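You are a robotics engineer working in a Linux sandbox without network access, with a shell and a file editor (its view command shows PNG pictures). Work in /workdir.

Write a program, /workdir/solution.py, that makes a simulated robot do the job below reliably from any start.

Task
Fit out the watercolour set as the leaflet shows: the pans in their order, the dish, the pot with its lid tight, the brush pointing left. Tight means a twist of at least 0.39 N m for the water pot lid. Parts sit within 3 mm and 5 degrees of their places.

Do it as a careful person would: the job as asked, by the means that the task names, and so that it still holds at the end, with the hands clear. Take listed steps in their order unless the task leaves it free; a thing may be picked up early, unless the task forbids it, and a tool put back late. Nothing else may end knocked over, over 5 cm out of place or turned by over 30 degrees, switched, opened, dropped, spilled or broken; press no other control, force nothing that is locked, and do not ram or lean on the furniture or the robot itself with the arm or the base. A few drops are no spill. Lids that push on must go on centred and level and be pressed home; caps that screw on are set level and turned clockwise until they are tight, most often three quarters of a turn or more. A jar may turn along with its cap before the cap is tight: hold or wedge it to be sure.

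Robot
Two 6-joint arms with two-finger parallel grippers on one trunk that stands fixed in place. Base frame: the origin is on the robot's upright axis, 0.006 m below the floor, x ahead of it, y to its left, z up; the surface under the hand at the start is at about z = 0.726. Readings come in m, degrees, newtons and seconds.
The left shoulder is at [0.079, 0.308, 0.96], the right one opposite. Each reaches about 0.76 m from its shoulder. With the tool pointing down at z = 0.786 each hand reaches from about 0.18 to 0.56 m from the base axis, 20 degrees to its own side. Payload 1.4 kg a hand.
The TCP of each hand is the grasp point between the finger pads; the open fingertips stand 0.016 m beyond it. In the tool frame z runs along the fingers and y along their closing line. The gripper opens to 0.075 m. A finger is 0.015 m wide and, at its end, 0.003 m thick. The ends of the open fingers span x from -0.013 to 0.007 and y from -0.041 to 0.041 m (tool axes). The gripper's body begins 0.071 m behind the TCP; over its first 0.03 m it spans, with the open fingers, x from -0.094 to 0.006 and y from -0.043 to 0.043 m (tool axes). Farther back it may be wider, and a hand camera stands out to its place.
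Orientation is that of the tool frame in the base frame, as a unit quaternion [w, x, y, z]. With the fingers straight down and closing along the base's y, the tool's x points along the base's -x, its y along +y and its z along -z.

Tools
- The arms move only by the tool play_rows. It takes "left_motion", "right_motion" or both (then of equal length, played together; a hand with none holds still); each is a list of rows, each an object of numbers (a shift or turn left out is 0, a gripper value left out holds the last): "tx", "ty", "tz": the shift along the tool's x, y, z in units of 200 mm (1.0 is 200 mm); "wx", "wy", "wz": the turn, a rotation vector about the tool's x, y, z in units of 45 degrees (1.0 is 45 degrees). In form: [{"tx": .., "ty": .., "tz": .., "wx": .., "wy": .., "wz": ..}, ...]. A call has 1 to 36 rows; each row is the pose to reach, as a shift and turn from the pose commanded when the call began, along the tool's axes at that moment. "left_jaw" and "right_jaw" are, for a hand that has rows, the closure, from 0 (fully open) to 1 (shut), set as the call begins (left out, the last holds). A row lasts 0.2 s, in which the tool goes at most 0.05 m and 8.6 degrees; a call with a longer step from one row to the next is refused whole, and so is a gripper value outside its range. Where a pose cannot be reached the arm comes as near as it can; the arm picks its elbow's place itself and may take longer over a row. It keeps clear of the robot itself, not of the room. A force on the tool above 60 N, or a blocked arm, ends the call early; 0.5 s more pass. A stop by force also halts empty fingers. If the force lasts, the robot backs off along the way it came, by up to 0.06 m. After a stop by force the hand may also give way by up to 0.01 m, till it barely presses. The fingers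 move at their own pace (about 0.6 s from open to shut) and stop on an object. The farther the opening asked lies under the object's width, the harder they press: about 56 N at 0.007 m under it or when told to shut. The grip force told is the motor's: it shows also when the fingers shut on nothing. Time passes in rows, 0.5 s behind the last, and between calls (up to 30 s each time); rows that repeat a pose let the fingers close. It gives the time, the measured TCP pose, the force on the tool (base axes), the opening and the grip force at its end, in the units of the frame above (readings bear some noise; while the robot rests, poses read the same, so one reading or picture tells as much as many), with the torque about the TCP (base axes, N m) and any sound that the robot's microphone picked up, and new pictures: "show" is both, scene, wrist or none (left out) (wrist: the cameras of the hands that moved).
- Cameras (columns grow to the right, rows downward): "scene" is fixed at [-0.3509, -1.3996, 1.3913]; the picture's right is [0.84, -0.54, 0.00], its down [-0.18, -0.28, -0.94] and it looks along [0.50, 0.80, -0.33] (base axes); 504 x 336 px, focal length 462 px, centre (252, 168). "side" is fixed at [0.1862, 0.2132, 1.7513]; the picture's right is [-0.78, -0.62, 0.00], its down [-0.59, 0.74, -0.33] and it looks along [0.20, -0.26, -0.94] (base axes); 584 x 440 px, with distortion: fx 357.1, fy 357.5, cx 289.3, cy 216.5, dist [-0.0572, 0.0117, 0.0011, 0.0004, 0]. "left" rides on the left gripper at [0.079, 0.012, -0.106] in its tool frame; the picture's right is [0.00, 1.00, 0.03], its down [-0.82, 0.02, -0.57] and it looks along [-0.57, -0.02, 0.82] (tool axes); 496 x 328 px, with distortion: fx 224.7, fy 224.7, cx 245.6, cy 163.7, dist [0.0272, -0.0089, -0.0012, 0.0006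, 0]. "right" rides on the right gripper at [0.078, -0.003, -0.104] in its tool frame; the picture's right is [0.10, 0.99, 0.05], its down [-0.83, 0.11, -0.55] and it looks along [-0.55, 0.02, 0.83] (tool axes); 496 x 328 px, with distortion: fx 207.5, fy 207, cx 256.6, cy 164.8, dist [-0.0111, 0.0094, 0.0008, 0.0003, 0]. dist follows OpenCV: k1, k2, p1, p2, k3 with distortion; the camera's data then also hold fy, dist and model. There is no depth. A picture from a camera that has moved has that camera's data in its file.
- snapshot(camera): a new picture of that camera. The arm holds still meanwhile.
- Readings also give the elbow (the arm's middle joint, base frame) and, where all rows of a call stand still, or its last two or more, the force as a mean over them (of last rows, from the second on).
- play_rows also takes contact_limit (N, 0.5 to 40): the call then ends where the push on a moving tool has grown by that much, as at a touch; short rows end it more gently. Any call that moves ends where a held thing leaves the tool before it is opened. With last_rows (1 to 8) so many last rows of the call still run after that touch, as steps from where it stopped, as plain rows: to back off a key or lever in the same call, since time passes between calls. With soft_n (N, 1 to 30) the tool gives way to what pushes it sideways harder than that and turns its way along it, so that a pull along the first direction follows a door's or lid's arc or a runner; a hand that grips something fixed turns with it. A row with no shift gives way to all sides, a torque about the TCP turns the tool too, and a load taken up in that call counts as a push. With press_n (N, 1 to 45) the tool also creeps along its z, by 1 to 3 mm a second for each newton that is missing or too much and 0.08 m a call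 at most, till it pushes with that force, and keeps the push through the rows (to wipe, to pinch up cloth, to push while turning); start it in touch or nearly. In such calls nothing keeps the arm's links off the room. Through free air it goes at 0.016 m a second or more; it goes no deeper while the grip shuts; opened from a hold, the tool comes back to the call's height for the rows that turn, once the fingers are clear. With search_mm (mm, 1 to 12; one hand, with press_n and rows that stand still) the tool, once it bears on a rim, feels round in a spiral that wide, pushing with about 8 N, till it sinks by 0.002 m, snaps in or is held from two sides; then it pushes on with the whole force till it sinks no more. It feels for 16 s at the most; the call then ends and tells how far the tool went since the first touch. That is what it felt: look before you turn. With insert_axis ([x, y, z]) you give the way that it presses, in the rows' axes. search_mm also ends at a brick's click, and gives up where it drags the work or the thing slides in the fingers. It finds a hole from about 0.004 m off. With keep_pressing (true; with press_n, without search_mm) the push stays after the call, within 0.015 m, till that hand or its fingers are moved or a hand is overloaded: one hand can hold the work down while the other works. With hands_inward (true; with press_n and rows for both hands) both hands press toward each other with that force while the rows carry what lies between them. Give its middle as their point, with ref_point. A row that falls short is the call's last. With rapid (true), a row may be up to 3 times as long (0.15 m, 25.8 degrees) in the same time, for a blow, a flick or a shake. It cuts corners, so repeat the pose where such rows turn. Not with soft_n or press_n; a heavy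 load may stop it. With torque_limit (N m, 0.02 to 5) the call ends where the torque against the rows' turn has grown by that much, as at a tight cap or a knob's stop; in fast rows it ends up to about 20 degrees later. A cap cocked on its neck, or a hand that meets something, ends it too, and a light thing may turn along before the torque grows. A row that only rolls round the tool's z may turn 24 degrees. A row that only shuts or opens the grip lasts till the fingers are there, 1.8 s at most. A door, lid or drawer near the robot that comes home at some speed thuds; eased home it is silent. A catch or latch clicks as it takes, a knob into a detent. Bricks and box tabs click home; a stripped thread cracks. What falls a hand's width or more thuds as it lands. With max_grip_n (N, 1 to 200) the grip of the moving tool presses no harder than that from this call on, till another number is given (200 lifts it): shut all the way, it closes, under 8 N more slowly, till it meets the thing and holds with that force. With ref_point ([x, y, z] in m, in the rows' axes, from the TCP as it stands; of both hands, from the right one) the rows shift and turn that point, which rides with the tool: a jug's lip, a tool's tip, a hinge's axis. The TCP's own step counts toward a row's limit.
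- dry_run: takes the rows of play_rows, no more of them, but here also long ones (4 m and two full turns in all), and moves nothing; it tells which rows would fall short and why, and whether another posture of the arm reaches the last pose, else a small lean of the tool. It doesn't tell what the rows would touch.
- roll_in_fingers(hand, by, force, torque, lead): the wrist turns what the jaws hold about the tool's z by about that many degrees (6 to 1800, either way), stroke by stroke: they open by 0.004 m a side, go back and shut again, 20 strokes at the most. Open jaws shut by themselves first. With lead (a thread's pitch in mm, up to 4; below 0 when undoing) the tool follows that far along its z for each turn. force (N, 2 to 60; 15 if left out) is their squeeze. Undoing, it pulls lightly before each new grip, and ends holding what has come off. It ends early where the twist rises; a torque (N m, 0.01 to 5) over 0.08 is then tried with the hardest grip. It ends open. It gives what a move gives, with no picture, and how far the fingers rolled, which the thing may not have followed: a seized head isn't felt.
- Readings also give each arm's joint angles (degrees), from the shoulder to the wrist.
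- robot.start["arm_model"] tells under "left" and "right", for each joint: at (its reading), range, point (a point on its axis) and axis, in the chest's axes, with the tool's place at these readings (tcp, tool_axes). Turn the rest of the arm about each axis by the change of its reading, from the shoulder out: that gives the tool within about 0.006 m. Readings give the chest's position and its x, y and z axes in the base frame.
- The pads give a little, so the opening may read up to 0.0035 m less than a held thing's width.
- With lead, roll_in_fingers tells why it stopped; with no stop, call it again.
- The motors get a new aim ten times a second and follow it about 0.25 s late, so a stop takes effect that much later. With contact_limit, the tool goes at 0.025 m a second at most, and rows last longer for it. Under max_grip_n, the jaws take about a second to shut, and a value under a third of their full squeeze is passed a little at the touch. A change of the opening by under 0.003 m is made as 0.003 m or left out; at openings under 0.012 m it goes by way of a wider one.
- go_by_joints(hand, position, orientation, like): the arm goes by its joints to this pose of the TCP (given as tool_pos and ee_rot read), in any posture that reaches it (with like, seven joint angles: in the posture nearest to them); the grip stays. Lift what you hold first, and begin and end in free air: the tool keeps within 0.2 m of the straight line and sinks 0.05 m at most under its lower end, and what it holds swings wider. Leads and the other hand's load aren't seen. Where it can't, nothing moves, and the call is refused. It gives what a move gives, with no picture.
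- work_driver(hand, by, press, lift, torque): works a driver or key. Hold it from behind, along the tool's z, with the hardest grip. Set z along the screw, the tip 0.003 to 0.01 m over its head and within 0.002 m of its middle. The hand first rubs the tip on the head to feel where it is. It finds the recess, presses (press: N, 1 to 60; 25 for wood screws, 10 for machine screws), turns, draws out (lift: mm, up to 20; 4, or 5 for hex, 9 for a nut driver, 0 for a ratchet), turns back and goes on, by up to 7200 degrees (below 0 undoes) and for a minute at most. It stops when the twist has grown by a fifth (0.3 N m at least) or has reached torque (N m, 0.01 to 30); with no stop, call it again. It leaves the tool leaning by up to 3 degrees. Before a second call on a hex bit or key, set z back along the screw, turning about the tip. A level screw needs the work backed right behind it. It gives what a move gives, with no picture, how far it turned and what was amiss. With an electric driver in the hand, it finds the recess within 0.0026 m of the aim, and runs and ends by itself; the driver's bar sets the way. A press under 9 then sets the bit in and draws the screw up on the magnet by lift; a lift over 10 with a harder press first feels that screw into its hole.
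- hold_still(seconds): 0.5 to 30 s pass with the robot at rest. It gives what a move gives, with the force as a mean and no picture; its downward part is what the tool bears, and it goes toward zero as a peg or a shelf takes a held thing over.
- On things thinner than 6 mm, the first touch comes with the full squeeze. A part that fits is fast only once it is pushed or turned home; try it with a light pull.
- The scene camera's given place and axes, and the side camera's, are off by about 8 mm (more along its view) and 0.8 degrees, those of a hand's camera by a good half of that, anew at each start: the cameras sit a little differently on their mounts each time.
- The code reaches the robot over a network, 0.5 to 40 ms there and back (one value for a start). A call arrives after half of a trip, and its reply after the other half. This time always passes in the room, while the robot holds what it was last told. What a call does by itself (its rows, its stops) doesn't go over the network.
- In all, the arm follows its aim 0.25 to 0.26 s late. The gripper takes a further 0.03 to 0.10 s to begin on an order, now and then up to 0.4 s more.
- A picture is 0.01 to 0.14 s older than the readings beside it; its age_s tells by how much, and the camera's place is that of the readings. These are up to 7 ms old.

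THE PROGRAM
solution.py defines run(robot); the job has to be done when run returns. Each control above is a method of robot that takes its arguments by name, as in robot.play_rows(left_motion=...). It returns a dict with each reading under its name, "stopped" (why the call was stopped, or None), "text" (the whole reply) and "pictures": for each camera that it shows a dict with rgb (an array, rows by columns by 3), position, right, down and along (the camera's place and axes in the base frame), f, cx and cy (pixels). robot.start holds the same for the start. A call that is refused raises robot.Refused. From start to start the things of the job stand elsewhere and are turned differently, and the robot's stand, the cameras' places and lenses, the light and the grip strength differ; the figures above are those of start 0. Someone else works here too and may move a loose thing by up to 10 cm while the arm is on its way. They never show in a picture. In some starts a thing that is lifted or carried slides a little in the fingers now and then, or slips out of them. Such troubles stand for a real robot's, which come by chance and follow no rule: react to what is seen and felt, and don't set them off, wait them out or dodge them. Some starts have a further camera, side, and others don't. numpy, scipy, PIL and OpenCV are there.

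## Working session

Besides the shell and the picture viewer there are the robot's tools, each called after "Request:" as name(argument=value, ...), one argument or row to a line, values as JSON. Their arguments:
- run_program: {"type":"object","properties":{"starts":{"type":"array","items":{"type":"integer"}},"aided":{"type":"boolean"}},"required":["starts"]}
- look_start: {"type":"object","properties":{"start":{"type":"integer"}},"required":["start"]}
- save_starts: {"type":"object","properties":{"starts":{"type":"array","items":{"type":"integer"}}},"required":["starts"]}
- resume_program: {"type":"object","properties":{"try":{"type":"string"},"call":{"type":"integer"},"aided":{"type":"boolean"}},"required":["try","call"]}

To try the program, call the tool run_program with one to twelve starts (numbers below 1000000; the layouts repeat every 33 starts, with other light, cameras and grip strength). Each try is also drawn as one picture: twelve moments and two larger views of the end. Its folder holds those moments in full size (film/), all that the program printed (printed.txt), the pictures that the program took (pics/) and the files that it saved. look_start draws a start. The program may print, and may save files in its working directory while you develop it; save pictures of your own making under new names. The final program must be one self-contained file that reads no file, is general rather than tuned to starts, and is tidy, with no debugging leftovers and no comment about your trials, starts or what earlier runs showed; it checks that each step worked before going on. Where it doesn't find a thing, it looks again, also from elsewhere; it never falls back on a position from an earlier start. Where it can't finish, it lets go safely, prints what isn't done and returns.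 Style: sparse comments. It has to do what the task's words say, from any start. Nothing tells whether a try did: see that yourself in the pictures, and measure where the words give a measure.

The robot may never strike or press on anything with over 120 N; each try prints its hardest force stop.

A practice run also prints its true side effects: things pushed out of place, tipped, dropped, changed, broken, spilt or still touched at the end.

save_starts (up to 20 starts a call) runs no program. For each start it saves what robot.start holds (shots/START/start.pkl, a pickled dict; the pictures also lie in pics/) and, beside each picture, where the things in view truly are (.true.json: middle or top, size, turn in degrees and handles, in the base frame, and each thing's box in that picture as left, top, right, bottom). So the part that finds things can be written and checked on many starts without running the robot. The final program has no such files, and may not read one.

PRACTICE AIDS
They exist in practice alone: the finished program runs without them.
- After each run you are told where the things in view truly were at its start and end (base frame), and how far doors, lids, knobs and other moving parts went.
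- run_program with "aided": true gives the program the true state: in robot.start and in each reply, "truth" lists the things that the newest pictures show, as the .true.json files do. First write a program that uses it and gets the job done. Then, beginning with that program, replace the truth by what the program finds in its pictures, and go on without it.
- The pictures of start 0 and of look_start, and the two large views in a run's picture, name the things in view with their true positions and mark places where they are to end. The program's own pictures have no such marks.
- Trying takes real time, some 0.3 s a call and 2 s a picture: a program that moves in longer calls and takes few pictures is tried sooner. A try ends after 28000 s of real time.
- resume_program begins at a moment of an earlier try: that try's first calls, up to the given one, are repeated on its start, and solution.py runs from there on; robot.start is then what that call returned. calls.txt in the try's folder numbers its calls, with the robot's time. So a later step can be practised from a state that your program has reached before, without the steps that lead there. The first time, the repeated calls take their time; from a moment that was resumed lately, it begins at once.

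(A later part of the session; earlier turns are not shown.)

Request:
run_program(
  starts=[0,2,3,5,6,7,8,9,10,11,12,13],
  aided=true,
)

```text
start 0: the program ran to its end; ended at 2090 s after 1570 calls; force stops 0; side effects: none; picture: runs/023_start0/film.png
truly, at the start (base frame, m): walnut paint holder middle [0.452, -0.096, 0.752], turned -30.0 degrees; yellow paint pan middle [0.483, 0.063, 0.742], turned -14.0 degrees; orange paint pan middle [0.331, 0.147, 0.733], turned -95.0 degrees; red paint pan middle [0.659, 0.109, 0.742], turned 133.0 degrees; purple paint pan middle [0.641, 0.049, 0.742], turned 85.0 degrees; blue paint pan middle [0.552, 0.119, 0.742], turned 126.0 degrees; green paint pan middle [0.567, 0.055, 0.742], turned 85.0 degrees; brown paint pan middle [0.344, 0.085, 0.733], turned 156.0 degrees; black paint pan middle [0.559, 0.182, 0.742], turned 38.0 degrees; mixing dish middle [0.415, -0.289, 0.741], turned -68.0 degrees; water pot middle [0.386, -0.424, 0.75], turned -176.0 degrees; red paint brush middle [0.638, -0.337, 0.749], turned 85.0 degrees; water pot lid middle [0.546, -0.369, 0.741], turned 166.0 degrees; watercolour work board middle [0.561, -0.112, 0.738], turned -95.0 degrees; small blue t-shirt middle [0.596, -0.587, 0.761], its own corners (two of the hem, then the upper outer ends) [[0.528, -0.58, 0.728], [0.584, -0.584, 0.728], [0.617, -0.682, 0.728], [0.545, -0.5, 0.732]], the middle of its top edge [0.687, -0.599, 0.728], 21% lying open
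truly, at the end (base frame, m): walnut paint holder middle [0.445, -0.088, 0.751], turned -31.0 degrees; yellow paint pan middle [0.379, 0.009, 0.756], turned -32.0 degrees; orange paint pan middle [0.405, -0.007, 0.756], turned -31.0 degrees; red paint pan middle [0.431, -0.023, 0.756], turned 149.0 degrees; purple paint pan middle [0.457, -0.039, 0.756], turned -31.0 degrees; blue paint pan middle [0.483, -0.055, 0.756], turned 149.0 degrees; green paint pan middle [0.509, -0.071, 0.756], turned -31.0 degrees; brown paint pan middle [0.535, -0.087, 0.756], turned 149.0 degrees; black paint pan middle [0.562, -0.103, 0.756], turned 149.0 degrees; mixing dish middle [0.393, -0.076, 0.758], turned -101.0 degrees; water pot middle [0.48, -0.129, 0.765], turned 173.0 degrees; red paint brush middle [0.425, -0.153, 0.768], turned -31.0 degrees; water pot lid middle [0.48, -0.129, 0.786], turned 32.0 degrees; small blue t-shirt middle [0.596, -0.587, 0.761], its own corners (two of the hem, then the upper outer ends) [[0.528, -0.58, 0.728], [0.584, -0.584, 0.728], [0.617, -0.682, 0.728], [0.545, -0.5, 0.732]], the middle of its top edge [0.687, -0.599, 0.728], 21% lying open; small packing board middle [0.429, -0.537, 0.574], turned -95.0 degrees
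The set is fitted out.

start 2: the program did not end by itself; ended at 192 s after 170 calls; force stops 0; side effects: none; picture: runs/023_start2/film.png
truly, at the start (base frame, m): walnut paint holder middle [0.442, -0.15, 0.754], turned 168.0 degrees; yellow paint pan middle [0.621, 0.227, 0.741], turned -168.0 degrees; orange paint pan middle [0.515, 0.247, 0.735], turned -76.0 degrees; red paint pan middle [0.567, 0.12, 0.744], turned -14.0 degrees; purple paint pan middle [0.673, 0.094, 0.744], turned 90.0 degrees; blue paint pan middle [0.693, 0.044, 0.744], turned 134.0 degrees; green paint pan middle [0.528, 0.074, 0.744], turned 161.0 degrees; brown paint pan middle [0.626, 0.121, 0.744], turned 159.0 degrees; black paint pan middle [0.583, 0.048, 0.744], turned 170.0 degrees; mixing dish middle [0.389, -0.326, 0.742], turned 179.0 degrees; water pot middle [0.409, -0.401, 0.761], turned -54.0 degrees; red paint brush middle [0.628, -0.366, 0.752], turned 78.0 degrees; water pot lid middle [0.52, -0.362, 0.743], turned -36.0 degrees; watercolour work board middle [0.577, -0.124, 0.74], turned -102.0 degrees; small blue t-shirt middle [0.554, -0.6, 0.763], its own corners (two of the hem, then the upper outer ends) [[0.487, -0.585, 0.73], [0.542, -0.596, 0.73], [0.563, -0.698, 0.73], [0.514, -0.508, 0.734]], the middle of its top edge [0.643, -0.624, 0.73], 21% lying open
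truly, at the end (base frame, m): walnut paint holder middle [0.442, -0.15, 0.754], turned 168.0 degrees; yellow paint pan middle [0.621, 0.227, 0.741], turned -168.0 degrees; orange paint pan middle [0.515, 0.247, 0.735], turned -76.0 degrees; red paint pan middle [0.567, 0.12, 0.744], turned -14.0 degrees; purple paint pan middle [0.673, 0.094, 0.744], turned 90.0 degrees; blue paint pan middle [0.693, 0.044, 0.744], turned 134.0 degrees; green paint pan middle [0.528, 0.074, 0.744], turned 161.0 degrees; brown paint pan middle [0.626, 0.121, 0.744], turned 159.0 degrees; black paint pan middle [0.583, 0.048, 0.744], turned 170.0 degrees; mixing dish middle [0.389, -0.326, 0.742], turned 179.0 degrees; water pot middle [0.409, -0.401, 0.761], turned -54.0 degrees; red paint brush middle [0.628, -0.366, 0.752], turned 78.0 degrees; water pot lid middle [0.52, -0.362, 0.743], turned -36.0 degrees; small blue t-shirt middle [0.554, -0.6, 0.763], its own corners (two of the hem, then the upper outer ends) [[0.487, -0.585, 0.73], [0.542, -0.596, 0.73], [0.563, -0.698, 0.73], [0.514, -0.508, 0.734]], the middle of its top edge [0.643, -0.624, 0.73], 21% lying open

start 3: the program did not end by itself; ended at 184 s after 149 calls; force stops 0; side effects: none; picture: runs/023_start3/film.png
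truly, at the start (base frame, m): walnut paint holder middle [0.447, -0.086, 0.745], turned -180.0 degrees; yellow paint pan middle [0.632, 0.231, 0.735], turned 78.0 degrees; orange paint pan middle [0.502, 0.294, 0.726], turned 90.0 degrees; red paint pan middle [0.716, 0.198, 0.735], turned 64.0 degrees; purple paint pan middle [0.672, 0.065, 0.735], turned -131.0 degrees; blue paint pan middle [0.579, 0.158, 0.735], turned 107.0 degrees; green paint pan middle [0.514, 0.097, 0.735], turned 118.0 degrees; brown paint pan middle [0.508, 0.166, 0.735], turned -122.0 degrees; black paint pan middle [0.589, 0.106, 0.735], turned -137.0 degrees; mixing dish middle [0.404, -0.247, 0.736], turned 113.0 degrees; water pot middle [0.398, -0.365, 0.751], turned -120.0 degrees; red paint brush middle [0.594, -0.312, 0.743], turned -104.0 degrees; water pot lid middle [0.511, -0.32, 0.734], turned 129.0 degrees; watercolour work board middle [0.551, -0.075, 0.731], turned -104.0 degrees; watercolour leaflet middle [0.775, -0.177, 0.851], turned -105.0 degrees; small blue t-shirt middle [0.513, -0.55, 0.754], its own corners (two of the hem, then the upper outer ends) [[0.447, -0.533, 0.721], [0.502, -0.546, 0.721], [0.519, -0.648, 0.721], [0.476, -0.456, 0.725]], the middle of its top edge [0.601, -0.577, 0.721], 21% lying open
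truly, at the end (base frame, m): walnut paint holder middle [0.447, -0.086, 0.745], turned -180.0 degrees; yellow paint pan middle [0.632, 0.231, 0.735], turned 78.0 degrees; orange paint pan middle [0.502, 0.294, 0.726], turned 90.0 degrees; red paint pan middle [0.716, 0.198, 0.735], turned 64.0 degrees; purple paint pan middle [0.672, 0.065, 0.735], turned -131.0 degrees; blue paint pan middle [0.579, 0.158, 0.735], turned 107.0 degrees; green paint pan middle [0.514, 0.097, 0.735], turned 118.0 degrees; brown paint pan middle [0.508, 0.166, 0.735], turned -122.0 degrees; black paint pan middle [0.589, 0.106, 0.735], turned -137.0 degrees; mixing dish middle [0.404, -0.247, 0.736], turned 113.0 degrees; water pot middle [0.398, -0.365, 0.751], turned -120.0 degrees; red paint brush middle [0.594, -0.312, 0.743], turned -104.0 degrees; water pot lid middle [0.511, -0.32, 0.734], turned 129.0 degrees; small blue t-shirt middle [0.513, -0.55, 0.754], its own corners (two of the hem, then the upper outer ends) [[0.447, -0.533, 0.721], [0.502, -0.546, 0.721], [0.519, -0.648, 0.721], [0.476, -0.456, 0.725]], the middle of its top edge [0.601, -0.577, 0.721], 21% lying open

start 5: the program ran to its end; ended at 2057 s after 1612 calls; force stops 0; side effects: none; picture: runs/023_start5/film.png
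truly, at the start (base frame, m): walnut paint holder middle [0.466, 0.124, 0.744], turned -82.0 degrees; yellow paint pan middle [0.552, 0.53, 0.726], turned -13.0 degrees; orange paint pan middle [0.188, 0.36, 0.726], turned -161.0 degrees; red paint pan middle [0.541, 0.347, 0.734], turned -142.0 degrees; purple paint pan middle [0.304, 0.268, 0.726], turned -140.0 degrees; blue paint pan middle [0.456, 0.394, 0.734], turned 125.0 degrees; green paint pan middle [0.474, 0.313, 0.734], turned -20.0 degrees; brown paint pan middle [0.321, 0.406, 0.726], turned -169.0 degrees; black paint pan middle [0.537, 0.427, 0.734], turned -120.0 degrees; mixing dish middle [0.407, -0.073, 0.736], turned 120.0 degrees; water pot middle [0.441, -0.16, 0.751], turned -3.0 degrees; red paint brush middle [0.621, -0.05, 0.742], turned 97.0 degrees; water pot lid middle [0.534, -0.103, 0.733], turned 109.0 degrees; watercolour work board middle [0.497, 0.156, 0.73], turned -83.0 degrees
truly, at the end (base frame, m): walnut paint holder middle [0.463, 0.125, 0.744], turned -83.0 degrees; yellow paint pan middle [0.498, 0.238, 0.749], turned -83.0 degrees; orange paint pan middle [0.188, 0.36, 0.726], turned -161.0 degrees; red paint pan middle [0.505, 0.177, 0.749], turned 97.0 degrees; purple paint pan middle [0.509, 0.147, 0.749], turned 97.0 degrees; blue paint pan middle [0.513, 0.116, 0.749], turned 97.0 degrees; green paint pan middle [0.517, 0.086, 0.749], turned -83.0 degrees; brown paint pan middle [0.521, 0.055, 0.749], turned 97.0 degrees; black paint pan middle [0.525, 0.024, 0.749], turned 97.0 degrees; mixing dish middle [0.439, 0.173, 0.751], turned 38.0 degrees; water pot middle [0.453, 0.072, 0.758], turned 116.0 degrees; red paint brush middle [0.399, 0.098, 0.761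], turned -83.0 degrees; water pot lid middle [0.453, 0.072, 0.778], turned 45.0 degrees; watercolour work board middle [0.497, 0.156, 0.73], turned -83.0 degrees; small blue t-shirt middle [0.63, -0.301, 0.753], its own corners (two of the hem, then the upper outer ends) [[0.562, -0.309, 0.72], [0.618, -0.302, 0.72], [0.671, -0.391, 0.72], [0.562, -0.227, 0.724]], the middle of its top edge [0.722, -0.295, 0.72], 21% lying open
Not done: orange pan

start 6: the program did not end by itself; ended at 164 s after 120 calls; force stops 0; side effects: none; picture: runs/023_start6/film.png
truly, at the start (base frame, m): walnut paint holder middle [0.497, -0.059, 0.756], turned -168.0 degrees; yellow paint pan middle [0.425, 0.139, 0.745], turned 144.0 degrees; orange paint pan middle [0.398, 0.232, 0.745], turned -43.0 degrees; red paint pan middle [0.612, 0.104, 0.745], turned -28.0 degrees; purple paint pan middle [0.519, 0.11, 0.745], turned -90.0 degrees; blue paint pan middle [0.57, 0.159, 0.745], turned -43.0 degrees; green paint pan middle [0.531, 0.253, 0.745], turned -34.0 degrees; brown paint pan middle [0.561, 0.209, 0.745], turned -67.0 degrees; black paint pan middle [0.466, 0.067, 0.745], turned 154.0 degrees; mixing dish middle [0.467, -0.313, 0.744], turned -101.0 degrees; water pot middle [0.567, -0.408, 0.763], turned -12.0 degrees; red paint brush middle [0.714, -0.291, 0.754], turned 101.0 degrees; water pot lid middle [0.649, -0.318, 0.744], turned -94.0 degrees; watercolour work board middle [0.567, -0.081, 0.741], turned -79.0 degrees
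truly, at the end (base frame, m): walnut paint holder middle [0.497, -0.059, 0.756], turned -168.0 degrees; yellow paint pan middle [0.425, 0.139, 0.745], turned 144.0 degrees; orange paint pan middle [0.398, 0.232, 0.745], turned -43.0 degrees; red paint pan middle [0.612, 0.104, 0.745], turned -28.0 degrees; purple paint pan middle [0.519, 0.11, 0.745], turned -90.0 degrees; blue paint pan middle [0.57, 0.159, 0.745], turned -43.0 degrees; green paint pan middle [0.531, 0.253, 0.745], turned -34.0 degrees; brown paint pan middle [0.561, 0.209, 0.745], turned -67.0 degrees; black paint pan middle [0.466, 0.067, 0.745], turned 154.0 degrees; mixing dish middle [0.467, -0.313, 0.744], turned -101.0 degrees; water pot middle [0.567, -0.408, 0.763], turned -12.0 degrees; red paint brush middle [0.714, -0.291, 0.754], turned 101.0 degrees; water pot lid middle [0.649, -0.318, 0.744], turned -94.0 degrees

start 7: the program ran to its end; ended at 2656 s after 2447 calls; force stops 0; side effects: none; picture: runs/023_start7/film.png
truly, at the start (base frame, m): walnut paint holder middle [0.39, -0.005, 0.755], turned 160.0 degrees; yellow paint pan middle [0.54, 0.324, 0.745], turned 64.0 degrees; orange paint pan middle [0.399, 0.204, 0.745], turned -93.0 degrees; red paint pan middle [0.516, 0.246, 0.745], turned -81.0 degrees; purple paint pan middle [0.51, 0.16, 0.745], turned 77.0 degrees; blue paint pan middle [0.452, 0.145, 0.745], turned 157.0 degrees; green paint pan middle [0.599, 0.237, 0.745], turned 120.0 degrees; brown paint pan middle [0.589, 0.174, 0.745], turned -168.0 degrees; black paint pan middle [0.453, 0.283, 0.745], turned 34.0 degrees; mixing dish middle [0.465, -0.231, 0.746], turned -127.0 degrees; water pot middle [0.47, -0.319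, 0.762], turned -146.0 degrees; red paint brush middle [0.664, -0.238, 0.753], turned -83.0 degrees; water pot lid middle [0.595, -0.255, 0.744], turned 150.0 degrees; watercolour work board middle [0.532, -0.021, 0.74], turned -83.0 degrees
truly, at the end (base frame, m): walnut paint holder middle [0.385, -0.006, 0.754], turned 158.0 degrees; yellow paint pan middle [0.471, -0.096, 0.763], turned -22.0 degrees; orange paint pan middle [0.441, -0.084, 0.762], turned -22.0 degrees; red paint pan middle [0.411, -0.071, 0.761], turned -22.0 degrees; purple paint pan middle [0.381, -0.06, 0.759], turned -22.0 degrees; blue paint pan middle [0.351, -0.048, 0.758], turned 158.0 degrees; green paint pan middle [0.321, -0.036, 0.756], turned 158.0 degrees; brown paint pan middle [0.29, -0.024, 0.755], turned 158.0 degrees; black paint pan middle [0.26, -0.012, 0.753], turned -22.0 degrees; mixing dish middle [0.442, -0.01, 0.764], turned 158.0 degrees; water pot middle [0.341, 0.031, 0.767], turned -168.0 degrees; red paint brush middle [0.393, 0.066, 0.773], turned 159.0 degrees; water pot lid middle [0.34, 0.03, 0.789], turned -97.0 degrees
The set is fitted out.

start 8: the program ran to its end; ended at 2184 s after 1741 calls; force stops 0; side effects: none; picture: runs/023_start8/film.png
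truly, at the start (base frame, m): walnut paint holder middle [0.404, -0.146, 0.753], turned 178.0 degrees; yellow paint pan middle [0.421, 0.217, 0.743], turned 13.0 degrees; orange paint pan middle [0.385, 0.166, 0.743], turned -84.0 degrees; red paint pan middle [0.491, 0.237, 0.743], turned -61.0 degrees; purple paint pan middle [0.487, 0.151, 0.743], turned 79.0 degrees; blue paint pan middle [0.566, 0.104, 0.743], turned 68.0 degrees; green paint pan middle [0.375, 0.065, 0.743], turned 57.0 degrees; brown paint pan middle [0.469, 0.103, 0.743], turned 59.0 degrees; black paint pan middle [0.57, 0.17, 0.743], turned 73.0 degrees; mixing dish middle [0.385, -0.308, 0.744], turned -127.0 degrees; water pot middle [0.35, -0.38, 0.76], turned -59.0 degrees; red paint brush middle [0.583, -0.322, 0.751], turned -91.0 degrees; water pot lid middle [0.457, -0.344, 0.742], turned 60.0 degrees; watercolour work board middle [0.483, -0.086, 0.738], turned -91.0 degrees; watercolour leaflet middle [0.737, -0.161, 0.854], turned -93.0 degrees
truly, at the end (base frame, m): walnut paint holder middle [0.4, -0.138, 0.753], turned 174.0 degrees; yellow paint pan middle [0.509, -0.202, 0.759], turned 174.0 degrees; orange paint pan middle [0.476, -0.199, 0.759], turned 174.0 degrees; red paint pan middle [0.444, -0.195, 0.759], turned 174.0 degrees; purple paint pan middle [0.411, -0.192, 0.759], turned 174.0 degrees; blue paint pan middle [0.378, -0.188, 0.759], turned 174.0 degrees; green paint pan middle [0.345, -0.185, 0.759], turned -6.0 degrees; brown paint pan middle [0.312, -0.182, 0.759], turned 174.0 degrees; black paint pan middle [0.28, -0.178, 0.759], turned 174.0 degrees; mixing dish middle [0.457, -0.126, 0.76], turned 151.0 degrees; water pot middle [0.347, -0.114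, 0.768], turned 166.0 degrees; red paint brush middle [0.388, -0.066, 0.771], turned 174.0 degrees; water pot lid middle [0.347, -0.114, 0.79], turned 62.0 degrees; small blue t-shirt middle [0.541, -0.56, 0.761], its own corners (two of the hem, then the upper outer ends) [[0.473, -0.555, 0.728], [0.529, -0.559, 0.728], [0.565, -0.656, 0.727], [0.488, -0.475, 0.732]], the middle of its top edge [0.633, -0.571, 0.728], 21% lying open
The set is fitted out.

start 9: the program ran to its end; ended at 2360 s after 1998 calls; force stops 0; side effects: none; picture: runs/023_start9/film.png
truly, at the start (base frame, m): walnut paint holder middle [0.51, -0.08, 0.754], turned 71.0 degrees; yellow paint pan middle [0.621, 0.319, 0.735], turned -138.0 degrees; orange paint pan middle [0.502, 0.348, 0.735], turned -12.0 degrees; red paint pan middle [0.598, 0.189, 0.744], turned -31.0 degrees; purple paint pan middle [0.389, 0.171, 0.735], turned -109.0 degrees; blue paint pan middle [0.574, 0.139, 0.744], turned -109.0 degrees; green paint pan middle [0.664, 0.211, 0.744], turned 82.0 degrees; brown paint pan middle [0.328, 0.226, 0.735], turned 88.0 degrees; black paint pan middle [0.65, 0.133, 0.744], turned -94.0 degrees; mixing dish middle [0.4, -0.227, 0.746], turned 115.0 degrees; water pot middle [0.387, -0.387, 0.752], turned -86.0 degrees; red paint brush middle [0.589, -0.284, 0.752], turned 77.0 degrees; water pot lid middle [0.468, -0.298, 0.743], turned -77.0 degrees; watercolour work board middle [0.543, -0.041, 0.74], turned -103.0 degrees
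truly, at the end (base frame, m): walnut paint holder middle [0.507, -0.073, 0.754], turned 70.0 degrees; yellow paint pan middle [0.422, -0.16, 0.759], turned -110.0 degrees; orange paint pan middle [0.433, -0.13, 0.759], turned 70.0 degrees; red paint pan middle [0.444, -0.101, 0.759], turned -110.0 degrees; purple paint pan middle [0.455, -0.071, 0.759], turned -110.0 degrees; blue paint pan middle [0.466, -0.041, 0.759], turned -110.0 degrees; green paint pan middle [0.477, -0.011, 0.759], turned 70.0 degrees; brown paint pan middle [0.488, 0.019, 0.759], turned -110.0 degrees; black paint pan middle [0.499, 0.048, 0.759], turned 70.0 degrees; mixing dish middle [0.505, -0.128, 0.761], turned -175.0 degrees; water pot middle [0.542, -0.029, 0.769], turned -81.0 degrees; red paint brush middle [0.577, -0.08, 0.771], turned 70.0 degrees; water pot lid middle [0.542, -0.029, 0.79], turned -98.0 degrees; small blue t-shirt middle [0.509, -0.516, 0.763], its own corners (two of the hem, then the upper outer ends) [[0.443, -0.5, 0.73], [0.497, -0.513, 0.729], [0.516, -0.614, 0.729], [0.471, -0.423, 0.734]], the middle of its top edge [0.597, -0.543, 0.73], 21% lying open
The set is fitted out.

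start 10: the program ran to its end; ended at 2846 s after 2499 calls; force stops 0; side effects: none; picture: runs/023_start10/film.png
truly, at the start (base frame, m): walnut paint holder middle [0.541, 0.049, 0.742], turned 16.0 degrees; yellow paint pan middle [0.522, 0.272, 0.731], turned -102.0 degrees; orange paint pan middle [0.379, 0.393, 0.722], turned 139.0 degrees; red paint pan middle [0.577, 0.301, 0.731], turned -115.0 degrees; purple paint pan middle [0.37, 0.158, 0.722], turned -18.0 degrees; blue paint pan middle [0.61, 0.201, 0.731], turned -17.0 degrees; green paint pan middle [0.443, 0.275, 0.731], turned -5.0 degrees; brown paint pan middle [0.63, 0.273, 0.731], turned 128.0 degrees; black paint pan middle [0.54, 0.179, 0.731], turned -29.0 degrees; mixing dish middle [0.53, -0.233, 0.733], turned -30.0 degrees; water pot middle [0.533, -0.307, 0.749], turned 172.0 degrees; red paint brush middle [0.713, -0.201, 0.74], turned -81.0 degrees; water pot lid middle [0.622, -0.266, 0.731], turned -5.0 degrees; watercolour work board middle [0.576, 0.014, 0.727], turned -81.0 degrees
truly, at the end (base frame, m): walnut paint holder middle [0.545, 0.051, 0.742], turned 16.0 degrees; yellow paint pan middle [0.421, 0.069, 0.747], turned -164.0 degrees; orange paint pan middle [0.453, 0.078, 0.747], turned -164.0 degrees; red paint pan middle [0.484, 0.088, 0.747], turned -164.0 degrees; purple paint pan middle [0.515, 0.096, 0.747], turned 16.0 degrees; blue paint pan middle [0.547, 0.105, 0.747], turned 16.0 degrees; green paint pan middle [0.578, 0.114, 0.747], turned 16.0 degrees; brown paint pan middle [0.61, 0.123, 0.747], turned -164.0 degrees; black paint pan middle [0.641, 0.132, 0.747], turned 15.0 degrees; mixing dish middle [0.496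, 0.019, 0.749], turned -132.0 degrees; water pot middle [0.602, 0.049, 0.757], turned -154.0 degrees; red paint brush middle [0.327, -0.171, 0.721], turned -115.0 degrees; water pot lid middle [0.602, 0.049, 0.778], turned -30.0 degrees
Not done: brush

start 11: the program ran to its end; ended at 4527 s after 3660 calls; force stops 0; side effects: none; picture: runs/023_start11/film.png
truly, at the start (base frame, m): walnut paint holder middle [0.524, 0.096, 0.74], turned -97.0 degrees; yellow paint pan middle [0.486, 0.362, 0.729], turned -56.0 degrees; orange paint pan middle [0.622, 0.272, 0.729], turned -48.0 degrees; red paint pan middle [0.471, 0.407, 0.729], turned 136.0 degrees; purple paint pan middle [0.372, 0.258, 0.721], turned -148.0 degrees; blue paint pan middle [0.614, 0.386, 0.729], turned 159.0 degrees; green paint pan middle [0.519, 0.326, 0.729], turned -75.0 degrees; brown paint pan middle [0.41, 0.358, 0.729], turned 171.0 degrees; black paint pan middle [0.558, 0.432, 0.729], turned -22.0 degrees; mixing dish middle [0.441, -0.075, 0.731], turned -33.0 degrees; water pot middle [0.426, -0.187, 0.746], turned 63.0 degrees; red paint brush middle [0.642, -0.105, 0.738], turned 91.0 degrees; water pot lid middle [0.561, -0.155, 0.729], turned -146.0 degrees; watercolour work board middle [0.538, 0.119, 0.725], turned -89.0 degrees
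truly, at the end (base frame, m): walnut paint holder middle [0.522, 0.101, 0.74], turned -98.0 degrees; yellow paint pan middle [0.588, 0.203, 0.745], turned -98.0 degrees; orange paint pan middle [0.583, 0.172, 0.745], turned -98.0 degrees; red paint pan middle [0.578, 0.14, 0.745], turned 82.0 degrees; purple paint pan middle [0.574, 0.109, 0.745], turned -98.0 degrees; blue paint pan middle [0.569, 0.078, 0.745], turned 82.0 degrees; green paint pan middle [0.564, 0.047, 0.745], turned -98.0 degrees; brown paint pan middle [0.56, 0.015, 0.745], turned 82.0 degrees; black paint pan middle [0.555, -0.016, 0.745], turned 82.0 degrees; mixing dish middle [0.512, 0.156, 0.746], turned -55.0 degrees; water pot middle [0.386, 0.1, 0.738], turned 60.0 degrees; red paint brush middle [0.451, 0.093, 0.757], turned -98.0 degrees; water pot lid middle [0.386, 0.1, 0.762], turned -154.0 degrees; small blue t-shirt middle [0.622, -0.35, 0.748], its own corners (two of the hem, then the upper outer ends) [[0.554, -0.35, 0.715], [0.61, -0.349, 0.715], [0.653, -0.443, 0.715], [0.562, -0.269, 0.719]], the middle of its top edge [0.714, -0.354, 0.715], 21% lying open
Not done: pot, lid

start 12: the program ran to its end; ended at 1971 s after 1354 calls; force stops 0; side effects: none; picture: runs/023_start12/film.png
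truly, at the start (base frame, m): walnut paint holder middle [0.437, -0.014, 0.741], turned 171.0 degrees; yellow paint pan middle [0.703, 0.396, 0.722], turned 19.0 degrees; orange paint pan middle [0.535, 0.399, 0.727], turned 152.0 degrees; red paint pan middle [0.48, 0.18, 0.73], turned -76.0 degrees; purple paint pan middle [0.557, 0.207, 0.73], turned -172.0 degrees; blue paint pan middle [0.627, 0.227, 0.73], turned 168.0 degrees; green paint pan middle [0.643, 0.302, 0.73], turned 143.0 degrees; brown paint pan middle [0.369, 0.268, 0.722], turned -98.0 degrees; black paint pan middle [0.554, 0.346, 0.73], turned -96.0 degrees; mixing dish middle [0.413, -0.137, 0.732], turned 111.0 degrees; water pot middle [0.429, -0.261, 0.747], turned 31.0 degrees; red paint brush middle [0.606, -0.189, 0.738], turned -99.0 degrees; water pot lid middle [0.511, -0.216, 0.73], turned -83.0 degrees; watercolour work board middle [0.544, 0.047, 0.726], turned -99.0 degrees; small blue t-shirt middle [0.543, -0.429, 0.749], its own corners (two of the hem, then the upper outer ends) [[0.476, -0.418, 0.717], [0.532, -0.426, 0.716], [0.557, -0.526, 0.716], [0.499, -0.339, 0.72]], the middle of its top edge [0.633, -0.449, 0.716], 21% lying open; watercolour leaflet middle [0.778, -0.052, 0.84], turned -99.0 degrees
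truly, at the end (base frame, m): walnut paint holder middle [0.437, -0.008, 0.741], turned 173.0 degrees; yellow paint pan middle [0.54, -0.071, 0.746], turned 173.0 degrees; orange paint pan middle [0.509, -0.067, 0.745], turned 173.0 degrees; red paint pan middle [0.478, -0.063, 0.745], turned 173.0 degrees; purple paint pan middle [0.446, -0.059, 0.745], turned 173.0 degrees; blue paint pan middle [0.415, -0.055, 0.745], turned 173.0 degrees; green paint pan middle [0.384, -0.051, 0.745], turned 173.0 degrees; brown paint pan middle [0.353, -0.047, 0.745], turned 173.0 degrees; black paint pan middle [0.322, -0.043, 0.745], turned 173.0 degrees; mixing dish middle [0.492, 0.002, 0.747], turned -176.0 degrees; water pot middle [0.387, 0.015, 0.755], turned -68.0 degrees; red paint brush middle [0.425, 0.062, 0.757], turned 173.0 degrees; water pot lid middle [0.387, 0.015, 0.775], turned 150.0 degrees; small blue t-shirt middle [0.543, -0.429, 0.749], its own corners (two of the hem, then the upper outer ends) [[0.476, -0.418, 0.717], [0.532, -0.426, 0.716], [0.557, -0.526, 0.716], [0.499, -0.339, 0.72]], the middle of its top edge [0.633, -0.449, 0.716], 21% lying open
The set is fitted out.

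start 13: the program ran to its end; ended at 3858 s after 3598 calls; force stops 0; side effects: none; picture: runs/023_start13/film.png
truly, at the start (base frame, m): walnut paint holder middle [0.375, -0.161, 0.756], turned -12.0 degrees; yellow paint pan middle [0.613, 0.039, 0.746], turned 40.0 degrees; orange paint pan middle [0.404, 0.28, 0.737], turned -8.0 degrees; red paint pan middle [0.57, 0.185, 0.746], turned 75.0 degrees; purple paint pan middle [0.514, 0.038, 0.746], turned -105.0 degrees; blue paint pan middle [0.603, 0.129, 0.746], turned 24.0 degrees; green paint pan middle [0.481, 0.169, 0.746], turned 123.0 degrees; brown paint pan middle [0.389, 0.179, 0.737], turned -20.0 degrees; black paint pan middle [0.412, 0.037, 0.746], turned 179.0 degrees; mixing dish middle [0.35, -0.349, 0.748], turned -101.0 degrees; water pot middle [0.198, -0.402, 0.754], turned 81.0 degrees; red paint brush middle [0.571, -0.38, 0.754], turned 83.0 degrees; water pot lid middle [0.481, -0.37, 0.745], turned -93.0 degrees; watercolour work board middle [0.499, -0.138, 0.742], turned -97.0 degrees; watercolour leaflet middle [0.737, -0.229, 0.861], turned -97.0 degrees
truly, at the end (base frame, m): walnut paint holder middle [0.378, -0.159, 0.756], turned -12.0 degrees; yellow paint pan middle [0.278, -0.085, 0.761], turned -12.0 degrees; orange paint pan middle [0.31, -0.092, 0.761], turned -12.0 degrees; red paint pan middle [0.342, -0.099, 0.761], turned 168.0 degrees; purple paint pan middle [0.373, -0.105, 0.761], turned -12.0 degrees; blue paint pan middle [0.405, -0.112, 0.761], turned -12.0 degrees; green paint pan middle [0.437, -0.119, 0.761], turned 168.0 degrees; brown paint pan middle [0.469, -0.126, 0.762], turned -12.0 degrees; black paint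 pan middle [0.5, -0.133, 0.762], turned 168.0 degrees; mixing dish middle [0.321, -0.164, 0.763], turned -114.0 degrees; water pot middle [0.223, -0.272, 0.751], turned -174.0 degrees; red paint brush middle [0.379, -0.231, 0.774], turned -12.0 degrees; water pot lid middle [0.481, -0.37, 0.745], turned -93.0 degrees; small blue t-shirt middle [0.513, -0.614, 0.764], its own corners (two of the hem, then the upper outer ends) [[0.446, -0.605, 0.731], [0.502, -0.611, 0.731], [0.53, -0.711, 0.731], [0.466, -0.525, 0.735]], the middle of its top edge [0.604, -0.631, 0.731], 21% lying open; watercolour work board middle [0.499, -0.138, 0.742], turned -97.0 degrees
Not done: pot, lid, brush
```

```bash
cd /workdir/dev && ls && wc -l src/*.py && ls ../runs | tail -14 && cat exp11.py && cat mk.sh
```

```text
a.png
arm.pkl
at.py
b.png
base0.py
c.png
cal.py
calib.pkl
dbg.py
deta.pkl
detb.pkl
ed.py
er.py
errmodel.py
exp1.py
exp10.py
exp11.py
exp2.py
exp3.py
exp4.py
exp5.py
exp6.py
exp7.py
exp8.py
exp9.py
fingerfit.py
hf2.py
holderfit.py
m.py
mk.sh
ms.py
n.sh
old_shapes.txt
pans.pkl
rp.py
shapecal.py
show.py
sm.py
src
sv.py
t.py
t2.py
t3.py
t_kin.py
tb.py
tb2.py
tdet.py
tg.py
tplan.py
tr.py
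tt.py
x1.py
   163 src/10_geom.py
    61 src/20_kin.py
   165 src/30_edges.py
   180 src/40_shapes.py
   189 src/50_detect.py
   248 src/60_hand.py
   198 src/65_parts.py
   258 src/70_bench.py
    82 src/80_plan.py
   254 src/85_handle.py
   146 src/88_lid.py
   156 src/90_job.py
  2100 total
022_start6
022_start9
023_start0
023_start10
023_start11
023_start12
023_start13
023_start2
023_start3
023_start5
023_start6
023_start7
023_start8
023_start9
PATHS = {'pan': [((4,-2.2,1), (-2.9,-2.2,1), (-4.2,3,1), (-5.5,5.5,.5), (-6.5,8.5,.45), (-6,6,0)),
                 ((4,-2.2,.6), (-4.5,-2.2,.6), (-5.5,4,.6), (-6.5,8,.5), (-6,6,0)),
                 ((4, -2.2, 1), (-2.7, -2.2, 1), (-3.8, 3.6, 1), (-3.8, 3.6, 0))],
         'dish': [((4,-2.4,1), (-2.6,-2.4,1), (-4.2,3.5,1), (-5.5,6,.4), (-6.3,9,.3), (-6,7,0)),
                  ((4,-2.6,.6), (-4.5,-2.6,.6), (-5.5,4,.55), (-6.3,9,.3), (-6,7,0)),
                  ((4, -2.4, 1), (-2.4, -2.4, 1), (-3.8, 4, 1), (-3.8, 4, 0))]}
_put = Handler.put
def _put2(self, hand, part):
    global SWEEPS
    P = PATHS.get(part.name.split()[-1])
    if P:
        if not hasattr(part, 'tested') and part.name.split()[0] in ('yellow', 'red', 'blue', 'brown', 'dish'):
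            part.tested = True; keep = SWEEPS, part.failures; SWEEPS = (1,)
            try:
                for j in (0, 1):
                    for v in (0, 1):
                        part.path, part.failures = P[v], j
                        note('VARIANT', v)
                        if self.insert(hand, part): hand.step(EZ * 0.026, 3 * MM)
            finally:
                SWEEPS, part.failures = keep
        v = (self.parts.index(part) // 2) % 2
        part.path = P[v]; note('VARIANT', v)
    else: note('VARIANT', 9)
    _put(self, hand, part)
Handler.put = _put2
cd /workdir/dev; for f in src/*.py $1 dbg.py; do cat $f; echo; echo; done > ../solution.py; python3 -c "import ast;ast.parse(open('../solution.py').read())"
```

```bash
cd /workdir/dev && cat src/10_geom.py src/30_edges.py
```

```text
import contextlib
import functools
import itertools
import re

import cv2
import numpy as np
from scipy.linalg import block_diag
from scipy.optimize import least_squares, linear_sum_assignment

MM = 1e-3
DEG = np.pi / 180
EX, EY, EZ = np.eye(3)


# ---------------------------------------------------------------- geometry

def unit(v):
    v = np.asarray(v, float)
    return v / np.maximum(np.linalg.norm(v, axis=-1, keepdims=True), 1e-12)


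def norm(v):
    return np.linalg.norm(v, axis=-1)


def wrap(a, period=2 * np.pi):
    return (a + period / 2) % period - period / 2


def rot(v):
    return cv2.Rodrigues(np.asarray(v, float))[0]


def rotvec(R):
    return cv2.Rodrigues(np.ascontiguousarray(R[:3, :3]))[0].ravel()


def pose(R=None, p=(0, 0, 0)):
    T = np.eye(4)
    if R is not None:
        T[:3, :3] = R[:3, :3]
    T[:3, 3] = p
    return T


def spread(mm, degrees):
    return np.r_[np.ones(3) * mm * MM, np.ones(3) * degrees * DEG]


def squared(R):
    u, _, vt = np.linalg.svd(np.asarray(R, float)[:3, :3])
    return u @ vt


def shift(*p):
    return pose(None, np.ravel(p))


def turn(v):
    return pose(rot(v))


def inv(T):
    return pose(T[:3, :3].T, -T[:3, :3].T @ T[:3, 3])


def apply(T, P):
    return np.asarray(P, float) @ T[:3, :3].T + T[:3, 3]


def nudge(T, d):
    """Shift by d[:3] and turn by d[3:] about the frame's own origin, in the parent's axes."""
    return pose(rot(d[3:6]) @ T[:3, :3], T[:3, 3] + d[:3])


def gap_between(A, B):
    """The nudge that takes A to B."""
    return np.r_[B[:3, 3] - A[:3, 3], rotvec(B[:3, :3] @ A[:3, :3].T)]


def heading(T):
    return np.arctan2(T[1, 0], T[0, 0])


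def swing(a, b):
    """The shortest turn that takes direction a to direction b."""
    c = np.cross(a, b)
    return rot(unit(c) * np.arctan2(norm(c), np.dot(a, b)))


def levelled(T):
    return pose(swing(T[:3, 2], EZ) @ T[:3, :3], T[:3, 3])


def slope(T):
    return np.arccos(np.clip(T[2, 2], -1, 1))


def from_quaternion(q):
    q = unit(q)
    return rot(unit(q[1:]) * 2 * np.arctan2(norm(q[1:]), q[0]))


def to_quaternion(T):
    v = rotvec(T)
    return np.r_[np.cos(norm(v) / 2), unit(v) * np.sin(norm(v) / 2)]


class View:
    """One picture with its lens and its pose T in the base frame."""

    def __init__(self, pic):
        self.rgb = np.ascontiguousarray(pic["rgb"][..., :3], np.uint8)
        self.h, self.w = self.rgb.shape[:2]
        self.f = np.array([pic["f"], pic.get("fy", pic["f"])], float)
        self.c = np.array([pic["cx"], pic["cy"]], float) - 0.5
        self.dist = np.array(pic.get("dist", np.zeros(5)), float)
        self.T = pose(squared(np.column_stack([pic["right"], pic["down"], pic["along"]])), pic["position"])
        self.free = np.ones((self.h, self.w), np.uint8)
        self.white = np.percentile(self.rgb[::3, ::3].mean(2), 98)
        self.soft = cv2.GaussianBlur(self.rgb.astype(np.float32), (0, 0), 0.6)

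    def lens(self, C):
        z = np.maximum(C[..., 2], 1e-3)
        x, y = np.clip(C[..., 0] / z, -2.2, 2.2), np.clip(C[..., 1] / z, -2.2, 2.2)
        k1, k2, p1, p2, k3 = self.dist
        r = np.minimum(x * x + y * y, 2.6)
        g = 1 + r * (k1 + r * (k2 + r * k3))
        return np.stack([x * g + 2 * p1 * x * y + p2 * (r + 2 * x * x),
                         y * g + 2 * p2 * x * y + p1 * (r + 2 * y * y)], -1) * self.f + self.c

    def project(self, P):
        return self.lens(apply(inv(self.T), P))

    def rays(self, uv):
        uv = np.asarray(uv, float)
        C = np.concatenate([(uv - self.c) / self.f, np.ones(uv.shape[:-1] + (1,))], -1)
        for _ in range(12):
            C[..., :2] += 0.8 * (uv - self.lens(C)) / self.f
        return C @ self.T[:3, :3].T

    def on_plane(self, uv, z):
        d = self.rays(uv)
        return self.T[:3, 3] + d * ((z - self.T[2, 3]) / np.minimum(d[..., 2:], -1e-3))

    def sees(self, uv, margin=2):
        u, v = np.rint(uv[..., 0]).astype(int), np.rint(uv[..., 1]).astype(int)
        inside = (u >= margin) & (u < self.w - margin) & (v >= margin) & (v < self.h - margin)
        return inside & (self.free[np.clip(v, 0, self.h - 1), np.clip(u, 0, self.w - 1)] > 0)

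    def sample(self, uv, image=None):
        grid = np.asarray(uv, np.float32)
        image = self.soft if image is None else image
        out = cv2.remap(image, grid if grid.ndim == 3 else grid[None], None, cv2.INTER_LINEAR,
                        borderMode=cv2.BORDER_REPLICATE)
        return out if grid.ndim == 3 else out[0]

    def plan(self, T, xs, ys):
        """The picture laid onto the xy plane of frame T (rows along y), and where it is valid."""
        X, Y = np.meshgrid(xs, ys)
        uv = self.project(apply(T, np.stack([X, Y, 0 * X], -1)))
        return self.sample(uv), self.sees(uv)
# ---------------------------------------------------------------- edge fitting
# An edge model has one row per sample: point, tangent, direction to the inner side,
# the change of colour on going inward (zero: any), a label, and whether it is a glossy outline.

DARKER, LIGHTER, ANY = -np.ones(3) / 3, np.ones(3) / 3, np.zeros(3)
BLEED = 0.5  # Blur moves an edge toward its darker side, by about this many pixels at full contrast.


def edges(points, tangent, inward, change, label=0):
    out = np.zeros((len(points), 14))
    out[:, :3], out[:, 3:6], out[:, 6:9], out[:, 9:12], out[:, 12] = points, tangent, inward, change, label
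    return out


def line(a, b, inward, change, step, label=0, trim=0.0):
    a, b = np.asarray(a, float), np.asarray(b, float)
    along, length = unit(b - a), norm(b - a) - 2 * trim
    n = max(1, int(round(length / step)))
    return edges(a + np.outer(trim + (np.arange(n) + 0.5) / n * length, along), along, inward, change, label)


def ring(centre, radius, change, n=36, label=0):
    a = np.arange(n) * 2 * np.pi / n
    out = np.column_stack([np.cos(a), np.sin(a), 0 * a])
    return edges(np.asarray(centre) + radius * out, np.cross(EZ, out), -out, change, label)


def rectangle(centre, hx, hy, change, step, label=0, trim=0.0):
    corners = np.asarray(centre) + np.array([[hx, hy, 0], [-hx, hy, 0], [-hx, -hy, 0], [hx, -hy, 0]])
    return np.vstack([line(corners[i], corners[(i + 1) % 4], inward, change, step, label, trim)
                      for i, inward in enumerate((-EY, EX, EY, -EX))])


def facing(model, eye):
    """How squarely an upright outer wall at each sample faces the eye (below 0: away from it)."""
    return -np.sum(model[:, 6:9] * unit(eye - model[:, :3]), 1)


def scaled(model, k, origin=0.0):
    model = np.vstack(model) if isinstance(model, list) else model.copy()
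    model[:, :3] = model[:, :3] * k + origin
    return model


def glossy(model, blur=1.0):
    """A glossy body mirrors the ground along its outline, so its width in a picture tells little."""
    return np.column_stack([model[:, :13], np.ones(len(model)) * blur])


def drawn(view, model, T):
    """Where the samples fall in the picture, their normals there, and which can be seen."""
    C = inv(view.T) @ T
    P = apply(C, model[:, :3])
    uv = view.lens(P)
    along = unit(view.lens(P + 1e-4 * model[:, 3:6] @ C[:3, :3].T) - uv)
    inward = view.lens(P + 1e-4 * model[:, 6:9] @ C[:3, :3].T) - uv
    normal = along[:, ::-1] * [1, -1]
    normal *= np.where(np.sum(normal * inward, 1) < 0, -1, 1)[:, None]
    return uv, normal, view.sees(uv, 3) & (P[:, 2] > 0.03)


def find_edges(view, model, T, reach):
    """For each sample the likeliest edge along its normal, with that edge's strength and its step in brightness."""
    uv, normal, seen = drawn(view, model, T)
    steps = np.arange(-np.ceil(2 * reach) - 2, np.ceil(2 * reach) + 3) / 2
    grid = uv[:, None] + steps[:, None] * normal[:, None]
    side = normal[:, None, ::-1] * [1, -1]
    colour = sum(view.sample(grid + k * side) for k in (-1, 0, 1)) / 3
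    change, steps = colour[:, 2:] - colour[:, :-2], steps[1:-1]
    response = np.where(model[:, 9:12].any(1)[:, None], np.einsum("nkc,nc->nk", change, model[:, 9:12]),
                        norm(change) / 1.7)
    response /= colour.mean((1, 2))[:, None] + 30
    left, mid, right = response[:, :-2], response[:, 1:-1], response[:, 2:]
    peaks = np.where((mid >= left) & (mid > right), np.maximum(mid, 0), 0)
    k = np.argmax(peaks * np.exp(-0.5 * (steps[1:-1] / (0.7 * reach)) ** 2), 1)
    i = np.arange(len(k))
    bend = np.minimum(left[i, k] - 2 * mid[i, k] + right[i, k], -1e-6)
    offset = steps[1:-1][k] + np.clip(0.25 * (left[i, k] - right[i, k]) / bend, -0.5, 0.5)
    target = uv + offset[:, None] * normal
    outer, inner = [view.sample(target + d * normal).mean(1) + 5 for d in (-1.5, 1.5)]
    return target, normal, peaks[i, k] * seen, (inner - outer) / (inner + outer), seen


def sweep(view, model, T, moves):
    """How well the model matches the picture when shifted by each of the moves."""
    uv, normal, seen = drawn(view, model, T)
    near = (np.abs(uv - view.c) < [view.w * 0.62, view.h * 0.62]).all(1)
    near &= np.cumsum(near) % max(1, near.sum() // 130) == 0
    if near.sum() < 5:
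        return np.zeros(len(moves))
    model, normal = model[near], normal[near]
    if not hasattr(view, "slopes"):
        soft = cv2.GaussianBlur(view.soft, (0, 0), 0.8)
        level = cv2.blur(soft.mean(2), (7, 7))[..., None] + 30
        view.slopes = [cv2.Sobel(soft, cv2.CV_32F, *d) / 8 / level for d in ((1, 0), (0, 1))]
    uv = view.project(apply(T, model[:, :3])[None] + moves[:, None])
    change = sum(view.sample(uv, view.slopes[k]) * normal[:, k, None].astype(np.float32) for k in (0, 1))
    response = np.where(model[:, 9:12].any(1), np.einsum("mnc,nc->mn", change, model[:, 9:12]), norm(change) / 2.5)
    return (np.tanh(response / 0.06) * view.sees(uv)).mean(1)


class Fit:
    """support is the share of the samples that lie on edges; least is that share in the worst direction."""

    def __init__(self, T, support=0.0, least=0.0, count=0, closeness=0.0, data=None):
        self.T, self.support, self.least, self.count, self.closeness, self.data = T, support, least, count, closeness, data


def likely_starts(view, shape, T, search, turns, plane):
    """The few shifts within the plane, and turns, of T at which the shape matches best."""
    model = shape(apply(inv(T), view.T[:3, 3]))
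    seen = drawn(view, model, T)[2]
    middle = apply(T, model[seen, :3].mean(0)) if seen.any() else T[:3, 3]
    step = max(1.5 * norm(middle - view.T[:3, 3]) / view.f[0], search / 16)
    span = np.arange(-np.ceil(search / step), np.ceil(search / step) + 1) * step
    moves = np.array([(x, y) for x in span for y in span if np.hypot(x, y) <= search + step / 2]) @ plane[:3, :2].T
    starts = [shift(middle) @ turn(EZ * a) @ shift(-middle) @ T for a in turns]
    scores = np.array([sweep(view, shape(apply(inv(start), view.T[:3, 3])), start, moves) for start in starts])
    score = scores.max(0) - 0.02 * (norm(moves) / search) ** 2
    least = score.max() - 0.35 * abs(score.max())
    for _ in range(3):
        if score.max() >= least:
            i = score.argmax()
            yield shift(moves[i]) @ starts[scores[:, i].argmax()]
            score[norm(moves - moves[i]) < 3.1 * step] = -np.inf


def pull_onto_edges(view, shape, T, prior, sigma, reaches):
    axes = block_diag(prior[:3, :3], prior[:3, :3], 1, 1)
    weight_prior, usual = axes / np.r_[sigma, 0.1, 1.5] ** 2 @ axes.T, np.array([BLEED, 0])
    bias = usual
    for reach in reaches:
        model = shape(apply(inv(T), view.T[:3, 3]))
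        target, normal, strength, contrast, seen = find_edges(view, model, T, reach)
        good = strength > 0.012
        if good.sum() < 8:
            return Fit(T)
        expected = normal[seen].T @ normal[seen] + 0.1 * np.eye(2)
        P, normal, target = model[good, :3], normal[good], target[good]
        trust, biased = np.minimum(strength[good] / 0.07, 1.0), np.column_stack([contrast, model[:, 13]])[good]
        for _ in range(4):
            W = apply(T, P)
            now = view.project(W)
            error = np.sum((target - now) * normal, 1) + biased @ bias
            J = np.column_stack([np.sum((view.project(W + 1e-5 * e) - now) * normal, 1) for e in np.eye(3)]) / 1e-5
            J = np.hstack([J, np.cross(W - T[:3, 3], J), -biased])
            w = trust / (1 + (error / (0.35 * reach)) ** 2) / 0.6 ** 2
            d = np.linalg.solve(J.T @ (J * w[:, None]) + weight_prior,
                                J.T @ (w * error) - weight_prior @ np.r_[gap_between(prior, T), bias - usual])
            T, bias = nudge(T, d), bias + d[6:]
        error = error - J @ d
    agree = (np.abs(error) < 0.9) & (trust > 0.3)
    closeness = np.exp(-2 * error[agree] ** 2).sum() / seen.sum()
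    least = np.linalg.eigvals(np.linalg.solve(expected, normal[agree].T @ normal[agree])).real.min()
    return Fit(T, agree.sum() / seen.sum(), least, int(agree.sum()), closeness, (model[good], target, error, trust))


def closest(fits):
    return max(fits, key=lambda fit: fit.closeness * min(fit.count, 30))


def fit_pose(view, shape, T, sigma, search=0.0, turns=(0,), reaches=(3, 2, 1.5), plane=np.eye(4)):
    """Fit shape(eye), an edge model, to the picture; sigma tells how far its pose may lie from T, in T's axes."""
    starts = likely_starts(view, shape, T, search, turns, plane) if search else [T]
    return closest(pull_onto_edges(view, shape, start, T, sigma, reaches) for start in starts)
```

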